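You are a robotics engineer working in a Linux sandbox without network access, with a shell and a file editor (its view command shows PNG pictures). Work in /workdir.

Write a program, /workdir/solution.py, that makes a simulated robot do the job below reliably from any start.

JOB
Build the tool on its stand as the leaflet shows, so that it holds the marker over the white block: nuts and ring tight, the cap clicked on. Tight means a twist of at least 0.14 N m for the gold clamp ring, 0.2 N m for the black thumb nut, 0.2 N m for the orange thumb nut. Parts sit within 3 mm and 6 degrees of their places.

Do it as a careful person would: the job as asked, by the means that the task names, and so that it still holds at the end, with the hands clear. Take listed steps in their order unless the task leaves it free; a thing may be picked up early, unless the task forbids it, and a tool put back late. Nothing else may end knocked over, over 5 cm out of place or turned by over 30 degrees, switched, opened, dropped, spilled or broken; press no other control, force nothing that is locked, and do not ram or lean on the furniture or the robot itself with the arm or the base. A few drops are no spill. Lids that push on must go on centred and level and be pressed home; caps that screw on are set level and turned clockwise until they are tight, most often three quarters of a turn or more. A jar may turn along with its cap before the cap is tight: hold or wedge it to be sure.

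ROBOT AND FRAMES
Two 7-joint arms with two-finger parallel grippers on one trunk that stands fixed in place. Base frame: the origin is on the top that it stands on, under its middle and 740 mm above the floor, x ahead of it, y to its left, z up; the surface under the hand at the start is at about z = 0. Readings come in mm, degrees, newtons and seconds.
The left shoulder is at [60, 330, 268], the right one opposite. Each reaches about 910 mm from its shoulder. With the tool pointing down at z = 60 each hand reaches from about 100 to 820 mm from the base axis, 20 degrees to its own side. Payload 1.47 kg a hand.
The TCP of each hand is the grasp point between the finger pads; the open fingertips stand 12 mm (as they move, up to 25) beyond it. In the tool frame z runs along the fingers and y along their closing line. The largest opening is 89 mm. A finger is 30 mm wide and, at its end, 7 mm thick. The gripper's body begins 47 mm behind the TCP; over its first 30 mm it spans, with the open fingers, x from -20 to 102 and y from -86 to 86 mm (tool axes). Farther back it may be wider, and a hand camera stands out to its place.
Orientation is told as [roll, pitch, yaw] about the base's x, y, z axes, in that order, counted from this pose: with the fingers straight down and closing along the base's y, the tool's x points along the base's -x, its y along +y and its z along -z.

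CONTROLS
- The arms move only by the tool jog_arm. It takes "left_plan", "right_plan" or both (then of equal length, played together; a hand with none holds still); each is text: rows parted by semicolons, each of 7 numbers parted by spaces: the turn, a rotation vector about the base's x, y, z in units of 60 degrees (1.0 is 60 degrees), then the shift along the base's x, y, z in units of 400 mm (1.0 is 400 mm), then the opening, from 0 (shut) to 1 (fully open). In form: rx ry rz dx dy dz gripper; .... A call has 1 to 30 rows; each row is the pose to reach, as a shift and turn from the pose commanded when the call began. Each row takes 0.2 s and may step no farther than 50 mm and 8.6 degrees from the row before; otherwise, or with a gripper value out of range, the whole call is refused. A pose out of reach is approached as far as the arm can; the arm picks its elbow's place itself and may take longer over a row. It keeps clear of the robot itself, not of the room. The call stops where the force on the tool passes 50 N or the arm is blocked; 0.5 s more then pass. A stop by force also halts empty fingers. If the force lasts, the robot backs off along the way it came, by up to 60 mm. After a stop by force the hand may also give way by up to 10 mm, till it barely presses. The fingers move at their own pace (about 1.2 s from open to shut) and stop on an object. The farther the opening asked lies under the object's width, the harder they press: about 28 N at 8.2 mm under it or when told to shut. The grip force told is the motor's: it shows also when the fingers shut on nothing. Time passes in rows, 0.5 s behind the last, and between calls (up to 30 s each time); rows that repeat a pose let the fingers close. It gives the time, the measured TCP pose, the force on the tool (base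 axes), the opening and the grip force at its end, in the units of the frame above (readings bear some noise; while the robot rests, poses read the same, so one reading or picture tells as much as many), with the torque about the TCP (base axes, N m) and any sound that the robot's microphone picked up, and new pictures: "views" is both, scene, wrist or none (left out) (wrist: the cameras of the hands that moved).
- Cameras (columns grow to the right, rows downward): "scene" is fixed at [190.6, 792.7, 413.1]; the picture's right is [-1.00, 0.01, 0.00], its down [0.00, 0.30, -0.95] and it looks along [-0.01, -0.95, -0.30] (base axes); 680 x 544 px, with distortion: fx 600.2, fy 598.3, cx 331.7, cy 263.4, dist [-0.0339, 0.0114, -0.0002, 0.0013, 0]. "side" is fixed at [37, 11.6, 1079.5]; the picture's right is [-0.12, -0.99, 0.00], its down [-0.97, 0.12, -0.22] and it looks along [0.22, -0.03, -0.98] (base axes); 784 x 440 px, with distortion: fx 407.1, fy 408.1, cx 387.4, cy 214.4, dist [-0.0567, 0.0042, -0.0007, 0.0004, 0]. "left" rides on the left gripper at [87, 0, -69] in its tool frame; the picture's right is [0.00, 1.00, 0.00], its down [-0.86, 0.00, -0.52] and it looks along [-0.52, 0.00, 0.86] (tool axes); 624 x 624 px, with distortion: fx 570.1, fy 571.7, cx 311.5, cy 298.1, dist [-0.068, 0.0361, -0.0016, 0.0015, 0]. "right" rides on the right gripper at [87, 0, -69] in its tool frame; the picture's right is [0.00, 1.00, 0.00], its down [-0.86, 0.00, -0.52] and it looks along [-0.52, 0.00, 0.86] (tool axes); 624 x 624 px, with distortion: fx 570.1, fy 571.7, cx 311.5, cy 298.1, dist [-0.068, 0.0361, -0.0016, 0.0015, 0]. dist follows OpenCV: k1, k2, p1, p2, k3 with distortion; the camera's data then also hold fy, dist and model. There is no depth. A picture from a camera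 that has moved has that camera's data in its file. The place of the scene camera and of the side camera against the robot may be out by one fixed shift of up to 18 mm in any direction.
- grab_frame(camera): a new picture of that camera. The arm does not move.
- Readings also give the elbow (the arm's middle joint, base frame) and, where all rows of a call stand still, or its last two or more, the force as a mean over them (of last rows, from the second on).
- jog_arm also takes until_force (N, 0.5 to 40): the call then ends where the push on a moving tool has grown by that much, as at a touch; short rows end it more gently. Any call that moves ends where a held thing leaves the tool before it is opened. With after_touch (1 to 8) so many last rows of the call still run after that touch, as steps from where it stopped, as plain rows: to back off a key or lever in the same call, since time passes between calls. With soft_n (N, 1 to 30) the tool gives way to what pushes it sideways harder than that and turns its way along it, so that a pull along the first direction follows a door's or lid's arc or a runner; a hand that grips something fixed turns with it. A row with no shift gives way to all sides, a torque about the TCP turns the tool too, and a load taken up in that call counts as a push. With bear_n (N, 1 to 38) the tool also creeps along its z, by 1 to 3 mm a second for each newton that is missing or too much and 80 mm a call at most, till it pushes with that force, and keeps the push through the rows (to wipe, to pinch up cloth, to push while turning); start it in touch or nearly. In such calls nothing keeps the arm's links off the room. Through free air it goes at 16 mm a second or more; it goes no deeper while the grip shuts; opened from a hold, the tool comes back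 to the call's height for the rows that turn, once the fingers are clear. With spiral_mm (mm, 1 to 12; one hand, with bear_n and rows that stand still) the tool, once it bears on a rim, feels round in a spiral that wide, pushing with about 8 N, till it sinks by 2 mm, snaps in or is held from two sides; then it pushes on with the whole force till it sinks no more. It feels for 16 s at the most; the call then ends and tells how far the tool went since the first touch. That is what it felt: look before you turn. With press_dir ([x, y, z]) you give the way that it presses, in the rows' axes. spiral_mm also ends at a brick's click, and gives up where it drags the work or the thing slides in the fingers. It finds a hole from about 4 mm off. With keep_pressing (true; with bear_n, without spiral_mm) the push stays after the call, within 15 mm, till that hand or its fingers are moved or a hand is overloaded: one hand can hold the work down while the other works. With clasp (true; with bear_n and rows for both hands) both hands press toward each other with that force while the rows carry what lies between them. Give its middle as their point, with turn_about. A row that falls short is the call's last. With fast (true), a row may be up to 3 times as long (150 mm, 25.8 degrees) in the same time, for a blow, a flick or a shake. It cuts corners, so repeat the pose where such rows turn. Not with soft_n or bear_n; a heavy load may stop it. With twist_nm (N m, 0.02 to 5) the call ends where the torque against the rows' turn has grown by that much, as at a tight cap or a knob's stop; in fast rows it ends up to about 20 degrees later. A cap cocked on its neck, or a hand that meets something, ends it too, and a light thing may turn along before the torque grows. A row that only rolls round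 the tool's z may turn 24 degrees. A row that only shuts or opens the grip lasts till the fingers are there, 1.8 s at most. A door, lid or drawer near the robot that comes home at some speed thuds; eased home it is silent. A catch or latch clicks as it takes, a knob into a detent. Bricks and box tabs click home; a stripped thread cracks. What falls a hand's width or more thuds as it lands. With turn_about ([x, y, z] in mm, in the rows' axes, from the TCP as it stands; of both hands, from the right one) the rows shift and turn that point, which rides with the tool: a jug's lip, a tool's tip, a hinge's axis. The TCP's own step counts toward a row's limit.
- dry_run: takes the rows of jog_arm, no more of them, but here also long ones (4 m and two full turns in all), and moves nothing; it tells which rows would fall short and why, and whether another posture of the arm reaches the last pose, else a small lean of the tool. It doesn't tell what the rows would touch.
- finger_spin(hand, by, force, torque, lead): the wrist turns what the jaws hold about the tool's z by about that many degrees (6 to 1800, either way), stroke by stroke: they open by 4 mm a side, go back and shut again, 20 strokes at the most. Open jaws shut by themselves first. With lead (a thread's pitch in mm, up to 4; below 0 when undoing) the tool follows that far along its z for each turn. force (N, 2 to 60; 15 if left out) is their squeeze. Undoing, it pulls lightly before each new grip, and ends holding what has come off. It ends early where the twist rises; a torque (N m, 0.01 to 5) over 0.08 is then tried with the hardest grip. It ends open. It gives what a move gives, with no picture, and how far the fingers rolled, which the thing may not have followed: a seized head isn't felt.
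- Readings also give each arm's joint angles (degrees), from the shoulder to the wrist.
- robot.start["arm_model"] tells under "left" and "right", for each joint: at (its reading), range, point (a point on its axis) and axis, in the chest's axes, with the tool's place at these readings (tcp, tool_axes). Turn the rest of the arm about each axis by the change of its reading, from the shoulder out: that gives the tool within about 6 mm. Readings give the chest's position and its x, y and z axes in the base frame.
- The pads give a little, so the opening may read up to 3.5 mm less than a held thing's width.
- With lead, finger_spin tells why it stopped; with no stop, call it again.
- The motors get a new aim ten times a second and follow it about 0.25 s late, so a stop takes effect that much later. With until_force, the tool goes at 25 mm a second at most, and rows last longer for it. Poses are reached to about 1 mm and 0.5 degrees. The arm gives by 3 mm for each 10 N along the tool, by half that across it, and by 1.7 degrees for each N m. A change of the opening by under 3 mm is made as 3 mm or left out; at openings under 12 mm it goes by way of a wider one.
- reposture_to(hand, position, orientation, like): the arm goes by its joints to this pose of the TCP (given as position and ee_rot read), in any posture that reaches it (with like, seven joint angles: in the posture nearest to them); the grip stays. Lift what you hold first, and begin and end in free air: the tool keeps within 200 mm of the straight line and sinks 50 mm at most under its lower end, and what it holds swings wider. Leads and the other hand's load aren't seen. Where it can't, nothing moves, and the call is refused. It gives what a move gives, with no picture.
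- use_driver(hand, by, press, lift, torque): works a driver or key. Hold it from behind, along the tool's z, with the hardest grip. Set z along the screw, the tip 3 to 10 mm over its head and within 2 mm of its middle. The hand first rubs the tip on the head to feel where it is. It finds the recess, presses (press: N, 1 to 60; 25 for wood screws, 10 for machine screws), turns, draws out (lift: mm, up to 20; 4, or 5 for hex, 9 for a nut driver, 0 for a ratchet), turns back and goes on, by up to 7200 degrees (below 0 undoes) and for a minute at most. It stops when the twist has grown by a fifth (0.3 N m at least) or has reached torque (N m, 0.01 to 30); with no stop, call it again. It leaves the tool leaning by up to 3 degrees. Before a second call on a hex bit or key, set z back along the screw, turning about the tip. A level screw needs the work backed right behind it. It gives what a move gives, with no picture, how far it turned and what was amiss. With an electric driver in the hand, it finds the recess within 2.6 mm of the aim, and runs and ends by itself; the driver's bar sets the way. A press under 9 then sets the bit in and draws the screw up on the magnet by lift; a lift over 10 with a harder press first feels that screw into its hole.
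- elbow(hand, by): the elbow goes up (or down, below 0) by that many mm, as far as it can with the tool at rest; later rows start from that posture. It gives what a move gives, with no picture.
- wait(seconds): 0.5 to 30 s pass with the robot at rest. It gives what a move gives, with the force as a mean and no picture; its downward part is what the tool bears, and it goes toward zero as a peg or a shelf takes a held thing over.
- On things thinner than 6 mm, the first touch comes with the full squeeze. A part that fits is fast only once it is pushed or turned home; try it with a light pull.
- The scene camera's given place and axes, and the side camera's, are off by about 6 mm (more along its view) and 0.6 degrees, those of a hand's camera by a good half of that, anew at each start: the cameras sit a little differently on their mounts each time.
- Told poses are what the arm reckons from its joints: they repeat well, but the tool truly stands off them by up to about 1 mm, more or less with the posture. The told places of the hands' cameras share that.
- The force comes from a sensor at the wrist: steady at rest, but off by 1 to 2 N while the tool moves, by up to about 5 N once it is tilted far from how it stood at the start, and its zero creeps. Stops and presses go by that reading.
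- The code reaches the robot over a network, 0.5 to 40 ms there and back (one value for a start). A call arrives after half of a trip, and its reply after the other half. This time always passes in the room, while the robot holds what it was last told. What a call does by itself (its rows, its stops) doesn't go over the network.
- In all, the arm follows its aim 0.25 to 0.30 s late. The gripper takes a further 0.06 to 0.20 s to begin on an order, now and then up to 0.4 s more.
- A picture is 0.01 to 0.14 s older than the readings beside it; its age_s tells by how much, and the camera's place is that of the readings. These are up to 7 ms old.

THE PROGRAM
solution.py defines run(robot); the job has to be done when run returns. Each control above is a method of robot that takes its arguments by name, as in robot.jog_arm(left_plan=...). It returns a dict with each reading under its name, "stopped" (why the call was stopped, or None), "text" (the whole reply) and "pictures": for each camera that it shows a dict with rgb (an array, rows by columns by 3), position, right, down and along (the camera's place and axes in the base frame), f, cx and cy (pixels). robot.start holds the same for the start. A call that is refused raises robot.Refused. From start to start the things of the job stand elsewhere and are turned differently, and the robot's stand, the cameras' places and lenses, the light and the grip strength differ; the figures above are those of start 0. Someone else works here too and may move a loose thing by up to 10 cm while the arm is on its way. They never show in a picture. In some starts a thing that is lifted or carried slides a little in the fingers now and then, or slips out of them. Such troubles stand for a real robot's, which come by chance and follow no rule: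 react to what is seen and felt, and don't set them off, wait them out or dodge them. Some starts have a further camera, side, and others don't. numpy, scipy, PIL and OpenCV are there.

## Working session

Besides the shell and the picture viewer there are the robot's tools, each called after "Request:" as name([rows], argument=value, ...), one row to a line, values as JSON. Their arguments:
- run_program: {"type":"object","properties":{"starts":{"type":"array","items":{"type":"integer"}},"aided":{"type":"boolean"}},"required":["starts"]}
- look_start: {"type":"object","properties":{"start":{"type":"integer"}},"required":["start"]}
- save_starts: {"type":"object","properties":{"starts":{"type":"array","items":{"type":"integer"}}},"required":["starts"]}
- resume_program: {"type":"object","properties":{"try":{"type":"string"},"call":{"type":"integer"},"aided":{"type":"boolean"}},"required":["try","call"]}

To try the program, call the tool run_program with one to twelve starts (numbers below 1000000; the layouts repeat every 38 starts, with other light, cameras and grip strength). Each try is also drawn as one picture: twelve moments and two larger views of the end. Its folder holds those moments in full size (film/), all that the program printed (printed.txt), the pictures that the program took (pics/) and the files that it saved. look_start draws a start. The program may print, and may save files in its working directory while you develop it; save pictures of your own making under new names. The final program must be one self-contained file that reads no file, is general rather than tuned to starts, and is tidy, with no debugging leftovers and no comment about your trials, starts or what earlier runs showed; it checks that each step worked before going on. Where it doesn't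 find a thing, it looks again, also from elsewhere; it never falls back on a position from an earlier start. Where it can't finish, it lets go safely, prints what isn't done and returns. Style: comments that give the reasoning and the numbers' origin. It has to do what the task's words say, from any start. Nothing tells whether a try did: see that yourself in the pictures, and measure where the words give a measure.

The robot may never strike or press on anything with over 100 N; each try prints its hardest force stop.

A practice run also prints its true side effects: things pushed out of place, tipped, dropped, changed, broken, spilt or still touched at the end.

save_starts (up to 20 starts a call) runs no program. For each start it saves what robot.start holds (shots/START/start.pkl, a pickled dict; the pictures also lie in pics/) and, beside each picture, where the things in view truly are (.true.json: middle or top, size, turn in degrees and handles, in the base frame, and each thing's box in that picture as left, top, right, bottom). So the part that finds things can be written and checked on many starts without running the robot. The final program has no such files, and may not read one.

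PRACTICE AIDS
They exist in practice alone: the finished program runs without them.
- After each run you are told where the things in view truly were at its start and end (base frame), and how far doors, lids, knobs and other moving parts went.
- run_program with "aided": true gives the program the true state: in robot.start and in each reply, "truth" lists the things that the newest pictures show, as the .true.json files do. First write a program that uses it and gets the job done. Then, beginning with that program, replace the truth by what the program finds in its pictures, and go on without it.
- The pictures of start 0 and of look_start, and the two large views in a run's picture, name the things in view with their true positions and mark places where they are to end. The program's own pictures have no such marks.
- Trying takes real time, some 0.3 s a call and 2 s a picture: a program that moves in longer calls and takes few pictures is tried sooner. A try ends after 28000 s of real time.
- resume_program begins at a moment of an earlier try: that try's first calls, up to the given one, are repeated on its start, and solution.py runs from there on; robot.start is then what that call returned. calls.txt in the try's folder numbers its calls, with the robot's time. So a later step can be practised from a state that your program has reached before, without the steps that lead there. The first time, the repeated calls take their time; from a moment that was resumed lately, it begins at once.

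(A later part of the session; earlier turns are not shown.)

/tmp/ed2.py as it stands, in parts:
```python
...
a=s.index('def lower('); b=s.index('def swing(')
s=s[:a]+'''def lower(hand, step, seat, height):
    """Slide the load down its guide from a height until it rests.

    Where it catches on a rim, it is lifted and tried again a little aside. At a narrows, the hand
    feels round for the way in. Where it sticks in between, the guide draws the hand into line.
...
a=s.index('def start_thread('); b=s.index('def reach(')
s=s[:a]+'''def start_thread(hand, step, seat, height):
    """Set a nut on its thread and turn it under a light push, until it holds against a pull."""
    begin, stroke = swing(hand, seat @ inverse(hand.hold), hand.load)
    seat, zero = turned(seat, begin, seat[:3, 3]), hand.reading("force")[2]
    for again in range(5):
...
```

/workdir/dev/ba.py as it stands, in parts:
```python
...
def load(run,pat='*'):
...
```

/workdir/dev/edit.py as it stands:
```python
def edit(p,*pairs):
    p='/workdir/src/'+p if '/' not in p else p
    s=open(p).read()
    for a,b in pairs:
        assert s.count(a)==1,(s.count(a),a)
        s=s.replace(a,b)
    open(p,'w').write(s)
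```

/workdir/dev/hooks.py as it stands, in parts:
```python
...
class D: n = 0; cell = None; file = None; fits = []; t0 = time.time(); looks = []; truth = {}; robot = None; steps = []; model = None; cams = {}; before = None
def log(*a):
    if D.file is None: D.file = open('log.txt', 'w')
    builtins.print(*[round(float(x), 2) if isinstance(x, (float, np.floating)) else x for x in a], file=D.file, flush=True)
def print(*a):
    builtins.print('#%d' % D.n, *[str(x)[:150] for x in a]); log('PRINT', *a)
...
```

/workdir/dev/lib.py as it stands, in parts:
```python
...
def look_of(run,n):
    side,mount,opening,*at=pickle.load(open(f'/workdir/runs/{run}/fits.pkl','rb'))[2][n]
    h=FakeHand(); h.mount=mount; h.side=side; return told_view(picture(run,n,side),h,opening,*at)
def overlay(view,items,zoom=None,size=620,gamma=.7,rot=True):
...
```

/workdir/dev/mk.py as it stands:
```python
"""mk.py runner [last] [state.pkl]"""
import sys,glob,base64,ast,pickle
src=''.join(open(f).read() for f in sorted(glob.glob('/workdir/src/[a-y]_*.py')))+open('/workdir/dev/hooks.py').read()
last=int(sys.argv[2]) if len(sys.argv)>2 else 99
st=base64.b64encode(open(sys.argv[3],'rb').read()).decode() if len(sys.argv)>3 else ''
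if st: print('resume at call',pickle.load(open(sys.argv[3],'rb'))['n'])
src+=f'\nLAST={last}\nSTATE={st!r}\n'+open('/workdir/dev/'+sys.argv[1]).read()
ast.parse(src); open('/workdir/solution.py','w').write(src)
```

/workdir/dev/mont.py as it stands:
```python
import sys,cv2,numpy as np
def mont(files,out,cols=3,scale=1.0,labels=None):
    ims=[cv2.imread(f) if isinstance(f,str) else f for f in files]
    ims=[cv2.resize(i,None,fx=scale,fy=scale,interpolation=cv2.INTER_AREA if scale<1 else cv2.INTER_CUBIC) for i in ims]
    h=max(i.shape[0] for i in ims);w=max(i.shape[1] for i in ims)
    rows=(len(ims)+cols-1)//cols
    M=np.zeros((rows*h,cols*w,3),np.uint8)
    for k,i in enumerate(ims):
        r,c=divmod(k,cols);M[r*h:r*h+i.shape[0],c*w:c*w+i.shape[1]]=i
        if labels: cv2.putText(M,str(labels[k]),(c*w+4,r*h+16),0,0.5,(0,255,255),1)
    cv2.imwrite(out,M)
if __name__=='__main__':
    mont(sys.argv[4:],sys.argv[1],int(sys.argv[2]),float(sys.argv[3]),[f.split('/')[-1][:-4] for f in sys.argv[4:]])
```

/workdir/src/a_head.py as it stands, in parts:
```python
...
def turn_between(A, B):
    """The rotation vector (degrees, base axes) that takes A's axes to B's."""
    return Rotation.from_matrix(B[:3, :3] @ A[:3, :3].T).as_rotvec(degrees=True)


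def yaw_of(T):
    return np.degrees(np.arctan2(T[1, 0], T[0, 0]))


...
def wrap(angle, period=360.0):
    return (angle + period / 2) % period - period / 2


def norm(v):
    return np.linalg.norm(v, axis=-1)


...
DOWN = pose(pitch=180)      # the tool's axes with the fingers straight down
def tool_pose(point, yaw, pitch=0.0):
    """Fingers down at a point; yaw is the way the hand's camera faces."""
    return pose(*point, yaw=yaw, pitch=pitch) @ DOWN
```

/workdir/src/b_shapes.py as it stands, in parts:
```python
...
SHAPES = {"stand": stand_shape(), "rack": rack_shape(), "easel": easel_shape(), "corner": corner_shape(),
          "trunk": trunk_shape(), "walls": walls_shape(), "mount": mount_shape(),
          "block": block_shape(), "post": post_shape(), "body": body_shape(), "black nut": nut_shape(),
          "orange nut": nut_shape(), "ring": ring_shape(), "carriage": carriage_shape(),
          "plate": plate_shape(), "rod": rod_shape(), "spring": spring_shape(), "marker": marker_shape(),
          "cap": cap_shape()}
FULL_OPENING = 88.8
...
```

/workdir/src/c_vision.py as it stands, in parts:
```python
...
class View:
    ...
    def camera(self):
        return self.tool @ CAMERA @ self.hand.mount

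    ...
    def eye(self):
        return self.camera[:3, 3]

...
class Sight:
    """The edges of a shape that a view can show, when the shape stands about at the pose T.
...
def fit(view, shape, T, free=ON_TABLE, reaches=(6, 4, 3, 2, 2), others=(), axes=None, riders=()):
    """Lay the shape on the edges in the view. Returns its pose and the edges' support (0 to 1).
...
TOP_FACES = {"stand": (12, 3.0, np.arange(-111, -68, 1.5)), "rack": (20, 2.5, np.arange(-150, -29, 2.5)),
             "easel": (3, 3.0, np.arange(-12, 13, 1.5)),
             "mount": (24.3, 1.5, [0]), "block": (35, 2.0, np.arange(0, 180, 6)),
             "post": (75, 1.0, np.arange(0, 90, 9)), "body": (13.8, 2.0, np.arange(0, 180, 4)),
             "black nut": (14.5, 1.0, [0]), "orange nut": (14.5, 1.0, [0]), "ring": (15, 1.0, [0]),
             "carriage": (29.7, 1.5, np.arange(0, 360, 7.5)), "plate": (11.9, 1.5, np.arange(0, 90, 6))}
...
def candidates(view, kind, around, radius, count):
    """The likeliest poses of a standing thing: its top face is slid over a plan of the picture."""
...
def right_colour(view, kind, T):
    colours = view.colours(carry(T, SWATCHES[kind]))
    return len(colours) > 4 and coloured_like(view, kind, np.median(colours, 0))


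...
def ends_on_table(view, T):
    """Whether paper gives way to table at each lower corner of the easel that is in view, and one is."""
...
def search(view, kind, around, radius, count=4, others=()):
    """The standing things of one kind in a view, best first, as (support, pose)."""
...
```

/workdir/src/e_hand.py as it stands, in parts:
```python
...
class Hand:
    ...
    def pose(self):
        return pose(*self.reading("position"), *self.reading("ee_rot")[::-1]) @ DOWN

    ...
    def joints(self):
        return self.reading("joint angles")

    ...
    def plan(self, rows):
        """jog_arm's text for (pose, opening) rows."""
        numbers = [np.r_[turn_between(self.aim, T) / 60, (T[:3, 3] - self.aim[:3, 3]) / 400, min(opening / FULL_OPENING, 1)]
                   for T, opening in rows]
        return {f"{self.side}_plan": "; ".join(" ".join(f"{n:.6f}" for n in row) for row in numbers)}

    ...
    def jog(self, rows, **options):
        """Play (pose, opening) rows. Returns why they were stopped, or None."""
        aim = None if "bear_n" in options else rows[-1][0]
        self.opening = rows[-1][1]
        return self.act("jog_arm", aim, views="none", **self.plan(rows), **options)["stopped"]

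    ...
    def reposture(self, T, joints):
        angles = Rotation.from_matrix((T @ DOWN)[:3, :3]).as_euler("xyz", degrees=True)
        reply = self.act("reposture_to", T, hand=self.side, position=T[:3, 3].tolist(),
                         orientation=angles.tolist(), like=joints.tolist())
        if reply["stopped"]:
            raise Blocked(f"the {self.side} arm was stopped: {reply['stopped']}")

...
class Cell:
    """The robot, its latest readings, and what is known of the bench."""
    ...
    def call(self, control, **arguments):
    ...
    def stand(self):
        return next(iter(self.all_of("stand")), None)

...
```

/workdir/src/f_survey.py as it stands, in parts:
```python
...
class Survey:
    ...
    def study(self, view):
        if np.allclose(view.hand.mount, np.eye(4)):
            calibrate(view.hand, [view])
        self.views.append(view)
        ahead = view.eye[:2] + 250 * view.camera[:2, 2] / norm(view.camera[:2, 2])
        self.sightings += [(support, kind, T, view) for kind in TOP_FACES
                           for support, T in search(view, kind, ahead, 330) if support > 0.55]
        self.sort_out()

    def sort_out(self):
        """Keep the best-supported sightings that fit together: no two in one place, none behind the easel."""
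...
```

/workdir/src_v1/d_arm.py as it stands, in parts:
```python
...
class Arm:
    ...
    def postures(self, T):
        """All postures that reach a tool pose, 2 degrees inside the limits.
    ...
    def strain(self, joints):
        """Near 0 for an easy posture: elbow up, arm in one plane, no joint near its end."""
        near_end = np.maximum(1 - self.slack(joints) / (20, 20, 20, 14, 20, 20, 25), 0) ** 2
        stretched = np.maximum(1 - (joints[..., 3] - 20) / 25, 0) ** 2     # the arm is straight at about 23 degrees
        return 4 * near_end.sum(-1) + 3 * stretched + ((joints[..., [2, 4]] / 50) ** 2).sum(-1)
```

```bash
cd /workdir; cat > dev/t31.py <<'E'
from lib import *
from mont import mont
run='033_start20'; fits,looks,cams=pickle.load(open(f"runs/{run}/fits.pkl","rb"))
ims=[];lab=[]
E=pose(483,-46,0,-1.7)
for n in looks[:29]:
    view=look_of(run,n); sh=Sight(view,SHAPES['easel'],E).share
    if sh>0.1:
        ahead = view.eye[:2] + 250 * view.camera[:2, 2] / norm(view.camera[:2, 2])
        print(n,round(sh,2),ends_on_table(view,E),right_colour(view,'easel',E),round(fit(view,SHAPES['easel'],E)[1],2),[t[0][:2,3].round() for t in candidates(view,'easel',ahead,330,4)])
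        ims.append(overlay(view,[('easel',E)],None,400)); lab.append(f'{n}')
mont(ims[:12],'/workdir/view/a.png',4,1,lab[:12])
E
python dev/t31.py
```

```text
5 0.49 True True 0.7 [array([ 338., -126.]), array([338.,   9.]), array([338.,  30.]), array([338., -15.])]
9 0.51 False True 1.0 [array([724., 212.]), array([727., 257.]), array([730., 278.]), array([742., 371.])]
18 0.9 False True 0.61 [array([ 381., -235.]), array([ 357., -235.]), array([ 375., -274.]), array([ 372., -334.])]
30 0.21 False True 1.0 [array([ 348., -109.]), array([ 348., -145.]), array([ 348., -121.]), array([ 348., -133.])]
32 0.17 False True 1.0 [array([230., -12.]), array([230., -24.]), array([230.,  -0.]), array([230., -36.])]
39 0.81 False True 0.95 [array([485., -96.]), array([ 485., -108.]), array([485., -84.]), array([485., -69.])]
41 0.19 False True 1.0 [array([230., -35.]), array([230., -23.]), array([230., -11.]), array([230.,   1.])]
51 0.5 True True 0.9 [array([736., 323.]), array([496., 266.]), array([493., 221.]), array([736., 284.])]
56 0.65 True True 0.83 [array([750., 355.]), array([750., 205.]), array([750., 217.]), array([750., 178.])]
59 0.34 True True 0.87 [array([417., 564.]), array([414., 549.]), array([414., 585.]), array([414., 609.])]
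63 0.82 False True 0.54 [array([ 738., -368.]), array([ 738., -284.]), array([ 738., -320.]), array([ 738., -332.])]
74 0.85 True True 0.96 [array([751., 244.]), array([751., 199.]), array([487.,  91.]), array([484., -20.])]
77 0.73 True True 0.53 [array([ 738., -329.]), array([ 738., -239.]), array([ 738., -293.]), array([ 750., -332.])]
```

View /workdir/view/a.png

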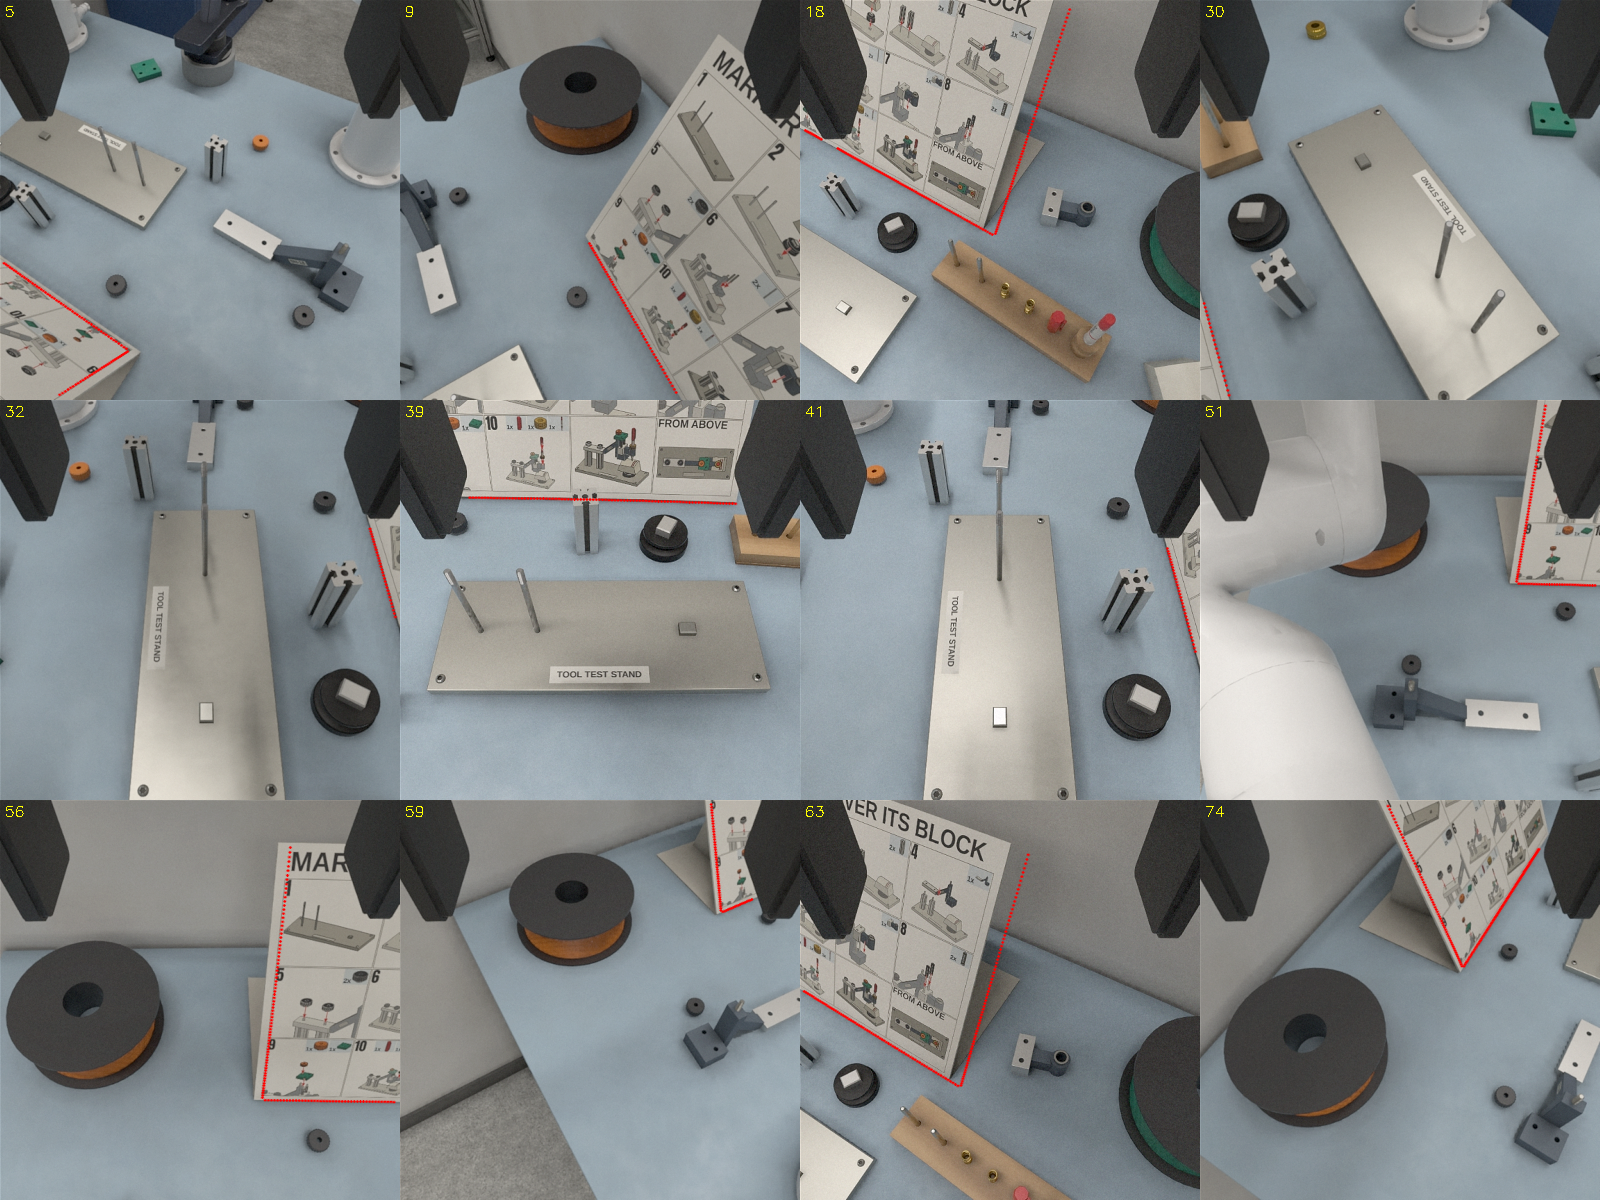

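```bash
cd /workdir; cat > dev/t32.py <<'E'
from lib import *
import re,time
for run in sys.argv[1:]:
    fits,looks,cams=pickle.load(open(f"runs/{run}/fits.pkl","rb"))
    L=open(f'runs/{run}/log.txt').read()
    st=np.array(re.search(r'^stand \[(\S+) (\S+)',L,re.M).groups(),float); ea=re.search(r'^easel (.*)',L,re.M).group(1)
    n0=int(re.search(r'STEP 0 mount at call (\d+)',L).group(1)); out=[]; t=time.time()
    for n in [n for n in looks if n<=n0]:
        view=look_of(run,n); r=search(view,'easel',st+(220,45),150,8)
        seen=[]
        for s,T in r:
            if s>0.55 and not any(norm(T[:2,3]-p)<5 for p in seen): seen.append(T[:2,3]); out.append(f'{n}:{s:.2f}({T[0,3]:.0f},{T[1,3]:.0f},{yaw_of(T):.0f})')
    print(run,ea,'%.1fs'%(time.time()-t),' '.join(out),flush=True)
E
python dev/t32.py $(ls runs | grep ^033) 2>&1 | cut -c1-420
```

```text
033_start12 [511.3 116.8 -0.0 y0.2 t0.0]  2.1s 10:0.99(510,115,0) 12:1.00(509,115,-0) 38:1.00(511,116,0) 45:0.95(513,120,-0)
033_start13 [501.1 359.0 0.0 y-3.3 t0.0]  1.4s 10:1.00(501,362,-3) 10:0.95(502,372,-3) 10:0.55(525,374,-2) 15:0.64(512,555,-3) 31:1.00(501,359,-3)
033_start16 [532.5 46.5 0.0 y-1.2 t0.0]  2.5s 9:1.00(533,49,-1) 11:0.97(533,45,-1) 18:1.00(534,53,-1) 18:0.97(535,64,-1) 18:0.57(565,64,-12) 34:1.00(534,47,-1) 34:1.00(534,52,-1) 42:1.00(535,47,-1)
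033_start17 [505.5 106.5 0.0 y0.9 t0.0]  1.7s 10:1.00(505,103,1) 10:0.97(505,95,1) 12:1.00(505,103,1) 12:0.87(505,92,1) 37:0.92(506,110,1) 45:0.94(503,104,1) 45:0.64(546,100,1) 45:0.63(546,90,1)
033_start18 [517.0 11.4 -0.0 y1.5 t0.0]  2.2s 9:1.00(517,10,2) 9:0.73(607,30,3) 18:0.87(515,16,2) 18:0.71(584,29,2) 28:1.00(519,-57,2) 36:0.86(516,11,2) 36:0.83(516,20,2)
033_start19 [510.5 40.9 0.0 y5.7 t0.0]  2.2s 10:1.00(510,38,6) 10:0.99(510,45,6) 19:1.00(513,46,6) 33:1.00(512,43,6) 40:1.00(514,41,6)
033_start20 [-49.5 -299.2 -0.0 y-3.9 t0.0]  3.7s 5:0.91(477,-32,-2) 5:0.87(478,-41,-2) 9:0.94(484,-36,-2) 18:1.00(483,-26,-2) 18:0.94(484,-16,-2) 51:0.92(484,-36,-2) 51:0.81(484,-46,-1) 56:1.00(484,-35,-2) 56:0.83(484,-46,-2) 63:1.00(483,-27,-2) 63:0.94(484,-17,-2) 63:0.77(503,-20,-1) 74:0.96(483,-46,-2) 77:1.00(483,-27,-2) 77:0.98(484,-17,-2)
033_start22 [499.8 98.0 -0.0 y1.9 t0.0]  1.9s 10:1.00(498,96,2) 10:0.62(583,140,3) 23:0.77(498,102,2) 23:0.74(498,113,2) 30:1.00(497,100,2)
033_start24 [515.2 155.1 0.0 y-0.8 t0.0]  1.7s 10:0.99(514,147,-1) 12:1.00(514,148,-1) 23:0.98(520,156,-1) 31:0.95(516,154,-1) 39:0.84(516,138,-1)
033_start25 [522.8 78.2 -0.0 y0.1 t0.0]  2.1s 9:1.00(522,79,0) 9:0.80(612,107,0) 19:1.00(525,84,0) 31:0.84(524,83,-0) 39:1.00(527,79,0)
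033_start26 [461.1 71.4 0.0 y1.5 t0.0]  2.0s 10:0.99(458,81,1) 10:0.89(458,71,1) 41:1.00(460,83,2) 49:1.00(461,84,1)
033_start27 [500.0 -96.8 0.0 y-5.6 t0.0]  1.7s 9:0.62(509,6,-5) 18:1.00(500,-98,-6) 18:0.93(501,-88,-6) 18:0.70(524,-95,-6) 32:0.98(500,-99,-6) 32:0.95(498,-111,-6) 32:0.90(497,-130,-6)
```

```bash
cd /workdir; cat dev/edit.py; cat > /tmp/ed.py <<'E'
import sys; sys.path.insert(0,'/workdir/dev')
from edit import edit
edit('src/f_survey.py',
('''        self.sightings += [(support, kind, T, view) for kind in TOP_FACES
                           for support, T in search(view, kind, ahead, 330) if support > 0.55]
        self.sort_out()
''','''        zones = {kind: (ahead, 330) for kind in TOP_FACES if kind != "easel"}
        if self.cell.stand:     # any long edge passes for the easel's, so it is only sought behind the stand
            zones["easel"] = self.cell.stand.pose[:2, 3] + (220, 45), 150, 8
        self.sightings += [(support, kind, T, view) for kind, zone in zones.items()
                           for support, T in search(view, kind, *zone) if support > 0.55]
        self.sort_out()
'''))
E
python /tmp/ed.py
cat > dev/e13.py <<'E'

def run(robot):
    cell = Cell(robot); D.robot = robot
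    hand = cell.hands[0]
    for r, z in ((420, 330), (330, 330), (280, 330), (240, 330), (200, 330), (330, 430), (280, 430), (240, 430), (330, 520), (280, 520)):
        for j7 in (100, -100):
            best = None
            for yaw in range(0, 360, 5):
                T = tool_pose((60 + r, 330, z), yaw); Q = hand.arm.postures(T)
                if not len(Q): continue
                q = Q[hand.arm.strain(Q).argmin()]
                c = abs(q[6] - j7)
                if best is None or c < best[0]: best = c, T, q
            _, T, q = best
            try:
                hand.reposture(T, q)
                q0 = hand.joints
                way = np.sign(j7)
                rows = [(hand.aim @ pose(yaw=way * 4 * k), FULL_OPENING) for k in range(1, 20)]
                rep = cell.call('dry_run', **hand.plan(rows))
                builtins.print(r, z, q0.round(), '|', rep['text'][:260].replace('\n', ' '))
                hand.jog(rows)
                builtins.print('   ->', hand.joints.round(), 'rolled', round(wrap(yaw_of(T) - yaw_of(hand.pose))))
            except Trouble as e:
                builtins.print(r, z, j7, e)
E
python dev/mk.py e13.py
```

```text
def edit(p,*pairs):
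    p='/workdir/src/'+p if '/' not in p else p
    s=open(p).read()
    for a,b in pairs:
        assert s.count(a)==1,(s.count(a),a)
        s=s.replace(a,b)
    open(p,'w').write(s)
```

Request:
run_program(starts=[0])

```text
start 0: the program ran to its end; ended at 156 s after 60 calls; force stops 0; side effects: none; picture: runs/035_start0/film.png
truly, at the start (base frame, mm): block mount middle [251.0, -329.0, 17.0], turned -27.0 degrees; white sample block middle [76.0, -109.0, 21.0], turned 161.0 degrees; profile post middle [388.0, 150.0, 38.0], turned -132.0 degrees; profile post middle [155.0, 217.0, 38.0], turned 3.0 degrees; tool body middle [297.0, 252.0, 54.0], turned 91.0 degrees; guide rod middle [426.0, -237.0, 52.0], turned -91.0 degrees; coil spring middle [426.0, -311.0, 37.0], turned -91.0 degrees; guide rod middle [425.0, -277.0, 52.0], turned -91.0 degrees; coil spring middle [425.0, -346.0, 37.0], turned -91.0 degrees; marker carriage middle [590.0, -248.0, 18.0], turned -66.0 degrees; green spring plate middle [242.0, -509.0, 6.0], turned -84.0 degrees; tracing marker middle [424.0, -421.0, 84.0], turned -91.0 degrees; black thumb nut middle [381.0, 13.0, 8.0], turned 177.0 degrees; black thumb nut middle [397.0, -104.0, 8.0], turned -133.0 degrees; orange thumb nut middle [159.0, -12.0, 8.0], turned 122.0 degrees; gold clamp ring middle [151.0, -204.0, 8.0], turned 133.0 degrees
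truly, at the end (base frame, mm): block mount middle [251.0, -329.0, 17.0], turned -27.0 degrees; white sample block middle [76.0, -109.0, 21.0], turned 161.0 degrees; profile post middle [388.0, 150.0, 38.0], turned -132.0 degrees; profile post middle [155.0, 217.0, 38.0], turned 3.0 degrees; tool body middle [297.0, 252.0, 54.0], turned 91.0 degrees; guide rod middle [426.0, -237.0, 52.0], turned -91.0 degrees; coil spring middle [426.0, -311.0, 37.0], turned -91.0 degrees; guide rod middle [425.0, -277.0, 52.0], turned -91.0 degrees; coil spring middle [425.0, -346.0, 37.0], turned -91.0 degrees; marker carriage middle [590.0, -248.0, 18.0], turned -66.0 degrees; green spring plate middle [242.0, -509.0, 6.0], turned -84.0 degrees; tracing marker middle [424.0, -421.0, 84.0], turned -91.0 degrees; black thumb nut middle [381.0, 13.0, 8.0], turned 177.0 degrees; black thumb nut middle [397.0, -104.0, 8.0], turned -133.0 degrees; orange thumb nut middle [159.0, -12.0, 8.0], turned 122.0 degrees; gold clamp ring middle [151.0, -204.0, 8.0], turned 133.0 degrees
420 330 [  2. -12.  -2. 112.  -1.  79. 100.] | every row is in reach
   -> [  8. -12.  -7. 112.  -2.  79.  26.] rolled 76
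420 330 [   2.  -12.   -2.  112.   -0.   79. -100.] | every row is in reach
   -> [ -5. -12.   4. 113.   1.  79. -25.] rolled -76
330 330 [ -1. -29.   1. 127.   0.  82.  99.] | every row is in reach
   -> [ 13. -30. -10. 127.  -5.  82.  29.] rolled 76
330 330 [  1. -29.  -1. 127.  -0.  82. -99.] | every row is in reach
   -> [-13. -30.  10. 127.   5.  82. -29.] rolled -76
280 330 [  1. -39.  -1. 134.  -0.  85. 101.] | every row is in reach
   -> [ 21. -41. -14. 134.  -9.  86.  35.] rolled 76
280 330 [   1.  -39.   -1.  134.   -0.   85. -100.] | every row is in reach
   -> [-19. -40.  13. 134.   8.  86. -34.] rolled -76
240 330 [ -0. -48.   0. 138.   0.  89. 100.] | every row is in reach
   -> [ 22. -49. -14. 138. -10.  90.  37.] rolled 76
240 330 [  1. -47.  -1. 138.  -0.  89. -99.] | every row is in reach
   -> [-21. -49.  13. 138.  10.  90. -37.] rolled -76
200 330 [  0. -56.  -0. 142.  -0.  94. 100.] | every row is in reach
   -> [ 26. -58. -14. 142. -12.  96.  42.] rolled 76
200 330 [  1. -56.  -1. 142.  -0.  94. -99.] | every row is in reach
   -> [-25. -58.  13. 141.  11.  96. -41.] rolled -76
330 430 [  0. -25.  -0. 107.   0.  97. 100.] | every row is in reach
   -> [ 14. -25. -10. 107.  -4.  98.  29.] rolled 76
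330 430 [   2.  -25.   -1.  108.   -0.   97. -100.] | every row is in reach
   -> [-12. -25.   8. 108.   4.  98. -28.] rolled -76
280 430 [ -2. -34.   1. 114.   1. 100.  99.] | every row is in reach
   -> [ 18. -35. -11. 114.  -6. 100.  32.] rolled 76
280 430 [   1.  -34.   -1.  114.   -0.  100. -100.] | every row is in reach
   -> [-19. -35.  11. 114.   6. 101. -33.] rolled -76
240 430 [ -1. -41.   1. 118.   0. 103.  99.] | every row is in reach
   -> [ 22. -42. -11. 118.  -8. 104.  36.] rolled 76
240 430 [  2. -41.  -1. 118.  -0. 103. -99.] | every row is in reach
   -> [-22. -42.  11. 118.   8. 104. -36.] rolled -76
330 520 [ -2. -16.   1.  84.   0. 112. 100.] | every row is in reach
   -> [  9. -17.  -6.  84.  -2. 113.  26.] rolled 76
330 520 [   2.  -16.   -2.   84.   -0.  113. -100.] | every row is in reach
   -> [ -8. -17.   6.  84.   2. 112. -26.] rolled -76
280 520 [  0. -25.  -0.  91.  -0. 114. 100.] | every row is in reach
   -> [ 17. -26. -10.  91.  -5. 114.  30.] rolled 76
280 520 [  -1.  -25.    0.   91.    0.  114. -100.] | every row is in reach
   -> [-19. -26.  11.  91.   5. 115. -31.] rolled -76
```

```bash
cd /workdir; cat > dev/e13.py <<'E'

def run(robot):
    cell = Cell(robot); D.robot = robot
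    hand = cell.hands[0]
    for tilt in (10, 17, 22, 27, 32, 37, 42, 47, 55):
        for j7 in (80, -80):
            best = None
            for yaw in range(0, 360, 5):
                T = pose(390, 330, 330, pitch=tilt) @ pose(yaw=yaw) @ DOWN; Q = hand.arm.postures(T)
                if not len(Q): continue
                q = Q[hand.arm.strain(Q).argmin()]
                c = abs(q[6] - j7)
                if best is None or c < best[0]: best = c, T, q
            _, T, q = best
            try:
                hand.reposture(T, q)
                q0 = hand.joints
                way = -np.sign(j7)
                rows = [(hand.aim @ pose(yaw=way * 4 * k), FULL_OPENING) for k in range(1, 26)]
                rep = cell.call('dry_run', **hand.plan(rows))
                builtins.print(tilt, q0.round(), '|', rep['text'][:130].replace('\n', ' '))
                hand.jog(rows)
                builtins.print('   ->', hand.joints.round(), 'rolled', round(norm(turn_between(T, hand.pose))))
                hand.jog([(P, FULL_OPENING) for P in hand.rows([T], 40)])
            except Trouble as e:
                builtins.print(tilt, j7, str(e)[:100])
E
python dev/mk.py e13.py
```

```text
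(no output)
```

Request:
run_program(starts=[0])

```text
start 0: the program ran to its end; ended at 239 s after 72 calls; force stops 0; side effects: none; picture: runs/036_start0/film.png
truly, at the start (base frame, mm): block mount middle [251.0, -329.0, 17.0], turned -27.0 degrees; white sample block middle [76.0, -109.0, 21.0], turned 161.0 degrees; profile post middle [388.0, 150.0, 38.0], turned -132.0 degrees; profile post middle [155.0, 217.0, 38.0], turned 3.0 degrees; tool body middle [297.0, 252.0, 54.0], turned 91.0 degrees; guide rod middle [426.0, -237.0, 52.0], turned -91.0 degrees; coil spring middle [426.0, -311.0, 37.0], turned -91.0 degrees; guide rod middle [425.0, -277.0, 52.0], turned -91.0 degrees; coil spring middle [425.0, -346.0, 37.0], turned -91.0 degrees; marker carriage middle [590.0, -248.0, 18.0], turned -66.0 degrees; green spring plate middle [242.0, -509.0, 6.0], turned -84.0 degrees; tracing marker middle [424.0, -421.0, 84.0], turned -91.0 degrees; black thumb nut middle [381.0, 13.0, 8.0], turned 177.0 degrees; black thumb nut middle [397.0, -104.0, 8.0], turned -133.0 degrees; orange thumb nut middle [159.0, -12.0, 8.0], turned 122.0 degrees; gold clamp ring middle [151.0, -204.0, 8.0], turned 133.0 degrees
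truly, at the end (base frame, mm): block mount middle [251.0, -329.0, 17.0], turned -27.0 degrees; white sample block middle [76.0, -109.0, 21.0], turned 161.0 degrees; profile post middle [388.0, 150.0, 38.0], turned -132.0 degrees; profile post middle [155.0, 217.0, 38.0], turned 3.0 degrees; tool body middle [297.0, 252.0, 54.0], turned 91.0 degrees; guide rod middle [426.0, -237.0, 52.0], turned -91.0 degrees; coil spring middle [426.0, -311.0, 37.0], turned -91.0 degrees; guide rod middle [425.0, -277.0, 52.0], turned -91.0 degrees; coil spring middle [425.0, -346.0, 37.0], turned -91.0 degrees; marker carriage middle [590.0, -248.0, 18.0], turned -66.0 degrees; green spring plate middle [242.0, -509.0, 6.0], turned -84.0 degrees; tracing marker middle [424.0, -421.0, 84.0], turned -91.0 degrees; black thumb nut middle [381.0, 13.0, 8.0], turned 177.0 degrees; black thumb nut middle [397.0, -104.0, 8.0], turned -133.0 degrees; orange thumb nut middle [159.0, -12.0, 8.0], turned 122.0 degrees; gold clamp ring middle [151.0, -204.0, 8.0], turned 133.0 degrees
10 [ -0. -20.   0. 119.   0.  91.  80.] | every row is in reach
   -> [-17. -21.  14. 119.   4.  92. 176.] rolled 100
10 [  1. -20.  -1. 119.  -0.  92. -80.] | every row is in reach
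   -> [  17.  -21.  -14.  119.   -4.   92. -175.] rolled 100
17 [ -1. -14.   1. 113.   0.  98.  80.] | every row is in reach
   -> [-23. -15.  20. 113.   4.  98. 175.] rolled 100
17 [  3. -14.  -3. 113.  -0.  98. -80.] | every row is in reach
   -> [  24.  -15.  -20.  113.   -4.   98. -175.] rolled 100
22 [ -4. -10.   4. 109.   0. 103.  80.] | every row is in reach
   -> [-33. -12.  29. 109.   4. 103. 175.] rolled 100
22 [  53.  -15.  -46.  109.   -7.  104. -160.] | left hand would fall short: row 25 (row 25: the arm would meet the robot's body; short by 0.0 mm and 3.0 degrees; another posture 
   -> [ 141.  -99.  -31.   97.  -49.  157. -176.] rolled 97
27 [  2.  -5.  -2. 105.  -0. 108.  80.] | every row is in reach
   -> [-98. -44.  69. 103.  25. 117. 143.] rolled 100
27 [ -2.  -6.   2. 105.  -0. 107. -80.] | every row is in reach
   -> [ 100.  -46.  -69.  103.  -26.  118. -142.] rolled 100
32 [  9.  -1.  -9. 101.  -0. 112.  80.] | every row is in reach
   -> [-104.  -45.   74.   99.   24.  122.  142.] rolled 100
32 [-14.  -1.  14. 101.   0. 112. -80.] | every row is in reach
   -> [ 106.  -50.  -72.   99.  -26.  124. -138.] rolled 100
37 [  4.   3.  -4.  98.   0. 116.  80.] | every row is in reach
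   -> [  70.   48. -103.   95.   24.  126.  139.] rolled 100
37 [ 13.   3. -13.  97.   0. 117. -81.] | every row is in reach
   -> [ -70.   50.  104.   95.  -24.  127. -138.] rolled 100
42 [ -3.   7.   3.  94.  -0. 121.  80.] | every row is in reach
   -> [ 67.  42. -94.  92.  19. 127. 144.] rolled 100
42 [  2.   7.  -2.  94.   0. 121. -80.] | every row is in reach
   -> [ -67.   44.   96.   92.  -19.  128. -143.] rolled 100
47 [ -1.  11.   2.  90.  -0. 126.  80.] | every row is in reach
   -> [ 25.  12. -28.  90.   2. 126. 175.] rolled 100
47 [  2.  11.  -2.  90.   0. 126. -80.] | every row is in reach
   -> [ -25.   12.   28.   90.   -2.  126. -175.] rolled 100
55 [  2.  17.  -2.  85.   0. 132.  79.] | every row is in reach
   -> [ 14.  18. -17.  85.   2. 133. 176.] rolled 100
55 [ -2.  17.   2.  85.  -0. 133. -79.] | every row is in reach
   -> [ -15.   18.   18.   85.   -2.  133. -175.] rolled 100
```

```bash
cd /workdir; sed -i 's/for tilt in (10, 17, 22, 27, 32, 37, 42, 47, 55)/for tilt in (-12, -20, -25, -30, -35, -40, -45, -52)/; s/pose(390, 330, 330/pose(500, 330, 380/' dev/e13.py; python dev/mk.py e13.py
```

```text
(no output)
```

Request:
run_program(starts=[0])

```text
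start 0: the program ran to its end; ended at 203 s after 64 calls; force stops 0; side effects: none; picture: runs/037_start0/film.png
truly, at the start (base frame, mm): block mount middle [251.0, -329.0, 17.0], turned -27.0 degrees; white sample block middle [76.0, -109.0, 21.0], turned 161.0 degrees; profile post middle [388.0, 150.0, 38.0], turned -132.0 degrees; profile post middle [155.0, 217.0, 38.0], turned 3.0 degrees; tool body middle [297.0, 252.0, 54.0], turned 91.0 degrees; guide rod middle [426.0, -237.0, 52.0], turned -91.0 degrees; coil spring middle [426.0, -311.0, 37.0], turned -91.0 degrees; guide rod middle [425.0, -277.0, 52.0], turned -91.0 degrees; coil spring middle [425.0, -346.0, 37.0], turned -91.0 degrees; marker carriage middle [590.0, -248.0, 18.0], turned -66.0 degrees; green spring plate middle [242.0, -509.0, 6.0], turned -84.0 degrees; tracing marker middle [424.0, -421.0, 84.0], turned -91.0 degrees; black thumb nut middle [381.0, 13.0, 8.0], turned 177.0 degrees; black thumb nut middle [397.0, -104.0, 8.0], turned -133.0 degrees; orange thumb nut middle [159.0, -12.0, 8.0], turned 122.0 degrees; gold clamp ring middle [151.0, -204.0, 8.0], turned 133.0 degrees
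truly, at the end (base frame, mm): block mount middle [251.0, -329.0, 17.0], turned -27.0 degrees; white sample block middle [76.0, -109.0, 21.0], turned 161.0 degrees; profile post middle [388.0, 150.0, 38.0], turned -132.0 degrees; profile post middle [155.0, 217.0, 38.0], turned 3.0 degrees; tool body middle [297.0, 252.0, 54.0], turned 91.0 degrees; guide rod middle [426.0, -237.0, 52.0], turned -91.0 degrees; coil spring middle [426.0, -311.0, 37.0], turned -91.0 degrees; guide rod middle [425.0, -277.0, 52.0], turned -91.0 degrees; coil spring middle [425.0, -346.0, 37.0], turned -91.0 degrees; marker carriage middle [590.0, -248.0, 18.0], turned -66.0 degrees; green spring plate middle [242.0, -509.0, 6.0], turned -84.0 degrees; tracing marker middle [424.0, -421.0, 84.0], turned -91.0 degrees; black thumb nut middle [381.0, 13.0, 8.0], turned 177.0 degrees; black thumb nut middle [397.0, -104.0, 8.0], turned -133.0 degrees; orange thumb nut middle [159.0, -12.0, 8.0], turned 122.0 degrees; gold clamp ring middle [151.0, -204.0, 8.0], turned 133.0 degrees
-12 [ -1. -17.   1. 113.   0.  72.  80.] | every row is in reach
   -> [-19. -18.  16. 113.   6.  72. 175.] rolled 100
-12 [  3. -17.  -3. 113.  -1.  72. -79.] | every row is in reach
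   -> [  19.  -18.  -16.  113.   -6.   72. -176.] rolled 100
-20 [ -2. -23.   1. 121.   1.  62.  79.] | every row is in reach
   -> [-20. -24.  16. 121.   9.  62. 173.] rolled 100
-20 [  2. -23.  -2. 121.  -1.  62. -79.] | every row is in reach
   -> [  19.  -24.  -15.  121.   -9.   62. -173.] rolled 100
-25 [ -2. -26.   2. 126.   1.  55.  80.] | every row is in reach
   -> [-21. -28.  17. 126.  12.  56. 171.] rolled 100
-25 [  0. -27.  -0. 126.   0.  55. -80.] | every row is in reach
   -> [  21.  -28.  -17.  126.  -12.   56. -171.] rolled 100
-30 [ -0. -30.   0. 131.   0.  49.  80.] | every row is in reach
   -> [-22. -31.  17. 131.  14.  50. 169.] rolled 100
-30 [  2. -30.  -1. 132.  -1.  48. -79.] | every row is in reach
   -> [  23.  -32.  -18.  131.  -15.   50. -169.] rolled 100
-35 [ -1. -33.   1. 136.   1.  41.  79.] | every row is in reach
   -> [-24. -35.  20. 136.  20.  44. 165.] rolled 100
-35 [  1. -33.  -1. 136.  -1.  41. -79.] | every row is in reach
   -> [  25.  -35.  -20.  136.  -20.   44. -165.] rolled 100
-40 [ -2. -36.   1. 141.   2.  34.  79.] | every row is in reach
   -> [-24. -38.  20. 140.  24.  37. 162.] rolled 100
-40 [ -1. -36.   1. 141.   1.  34. -81.] | every row is in reach
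   -> [  23.  -38.  -19.  140.  -23.   37. -163.] rolled 100
-45 [ -1. -38.   1. 145.   2.  28.  78.] | every row is in reach
   -> [-23. -40.  20. 144.  28.  31. 159.] rolled 100
-45 [  1. -38.  -1. 146.  -1.  27. -79.] | every row is in reach
   -> [  24.  -40.  -21.  144.  -29.   31. -159.] rolled 100
-52 [ -1. -40.   1. 152.   2.  16.  78.] | every row is in reach
   -> [-20. -42.  20. 150.  35.  21. 154.] rolled 100
-52 [ -0. -40.   0. 152.  -0.  16. -80.] | every row is in reach
   -> [  18.  -42.  -19.  150.  -33.   20. -155.] rolled 100
```

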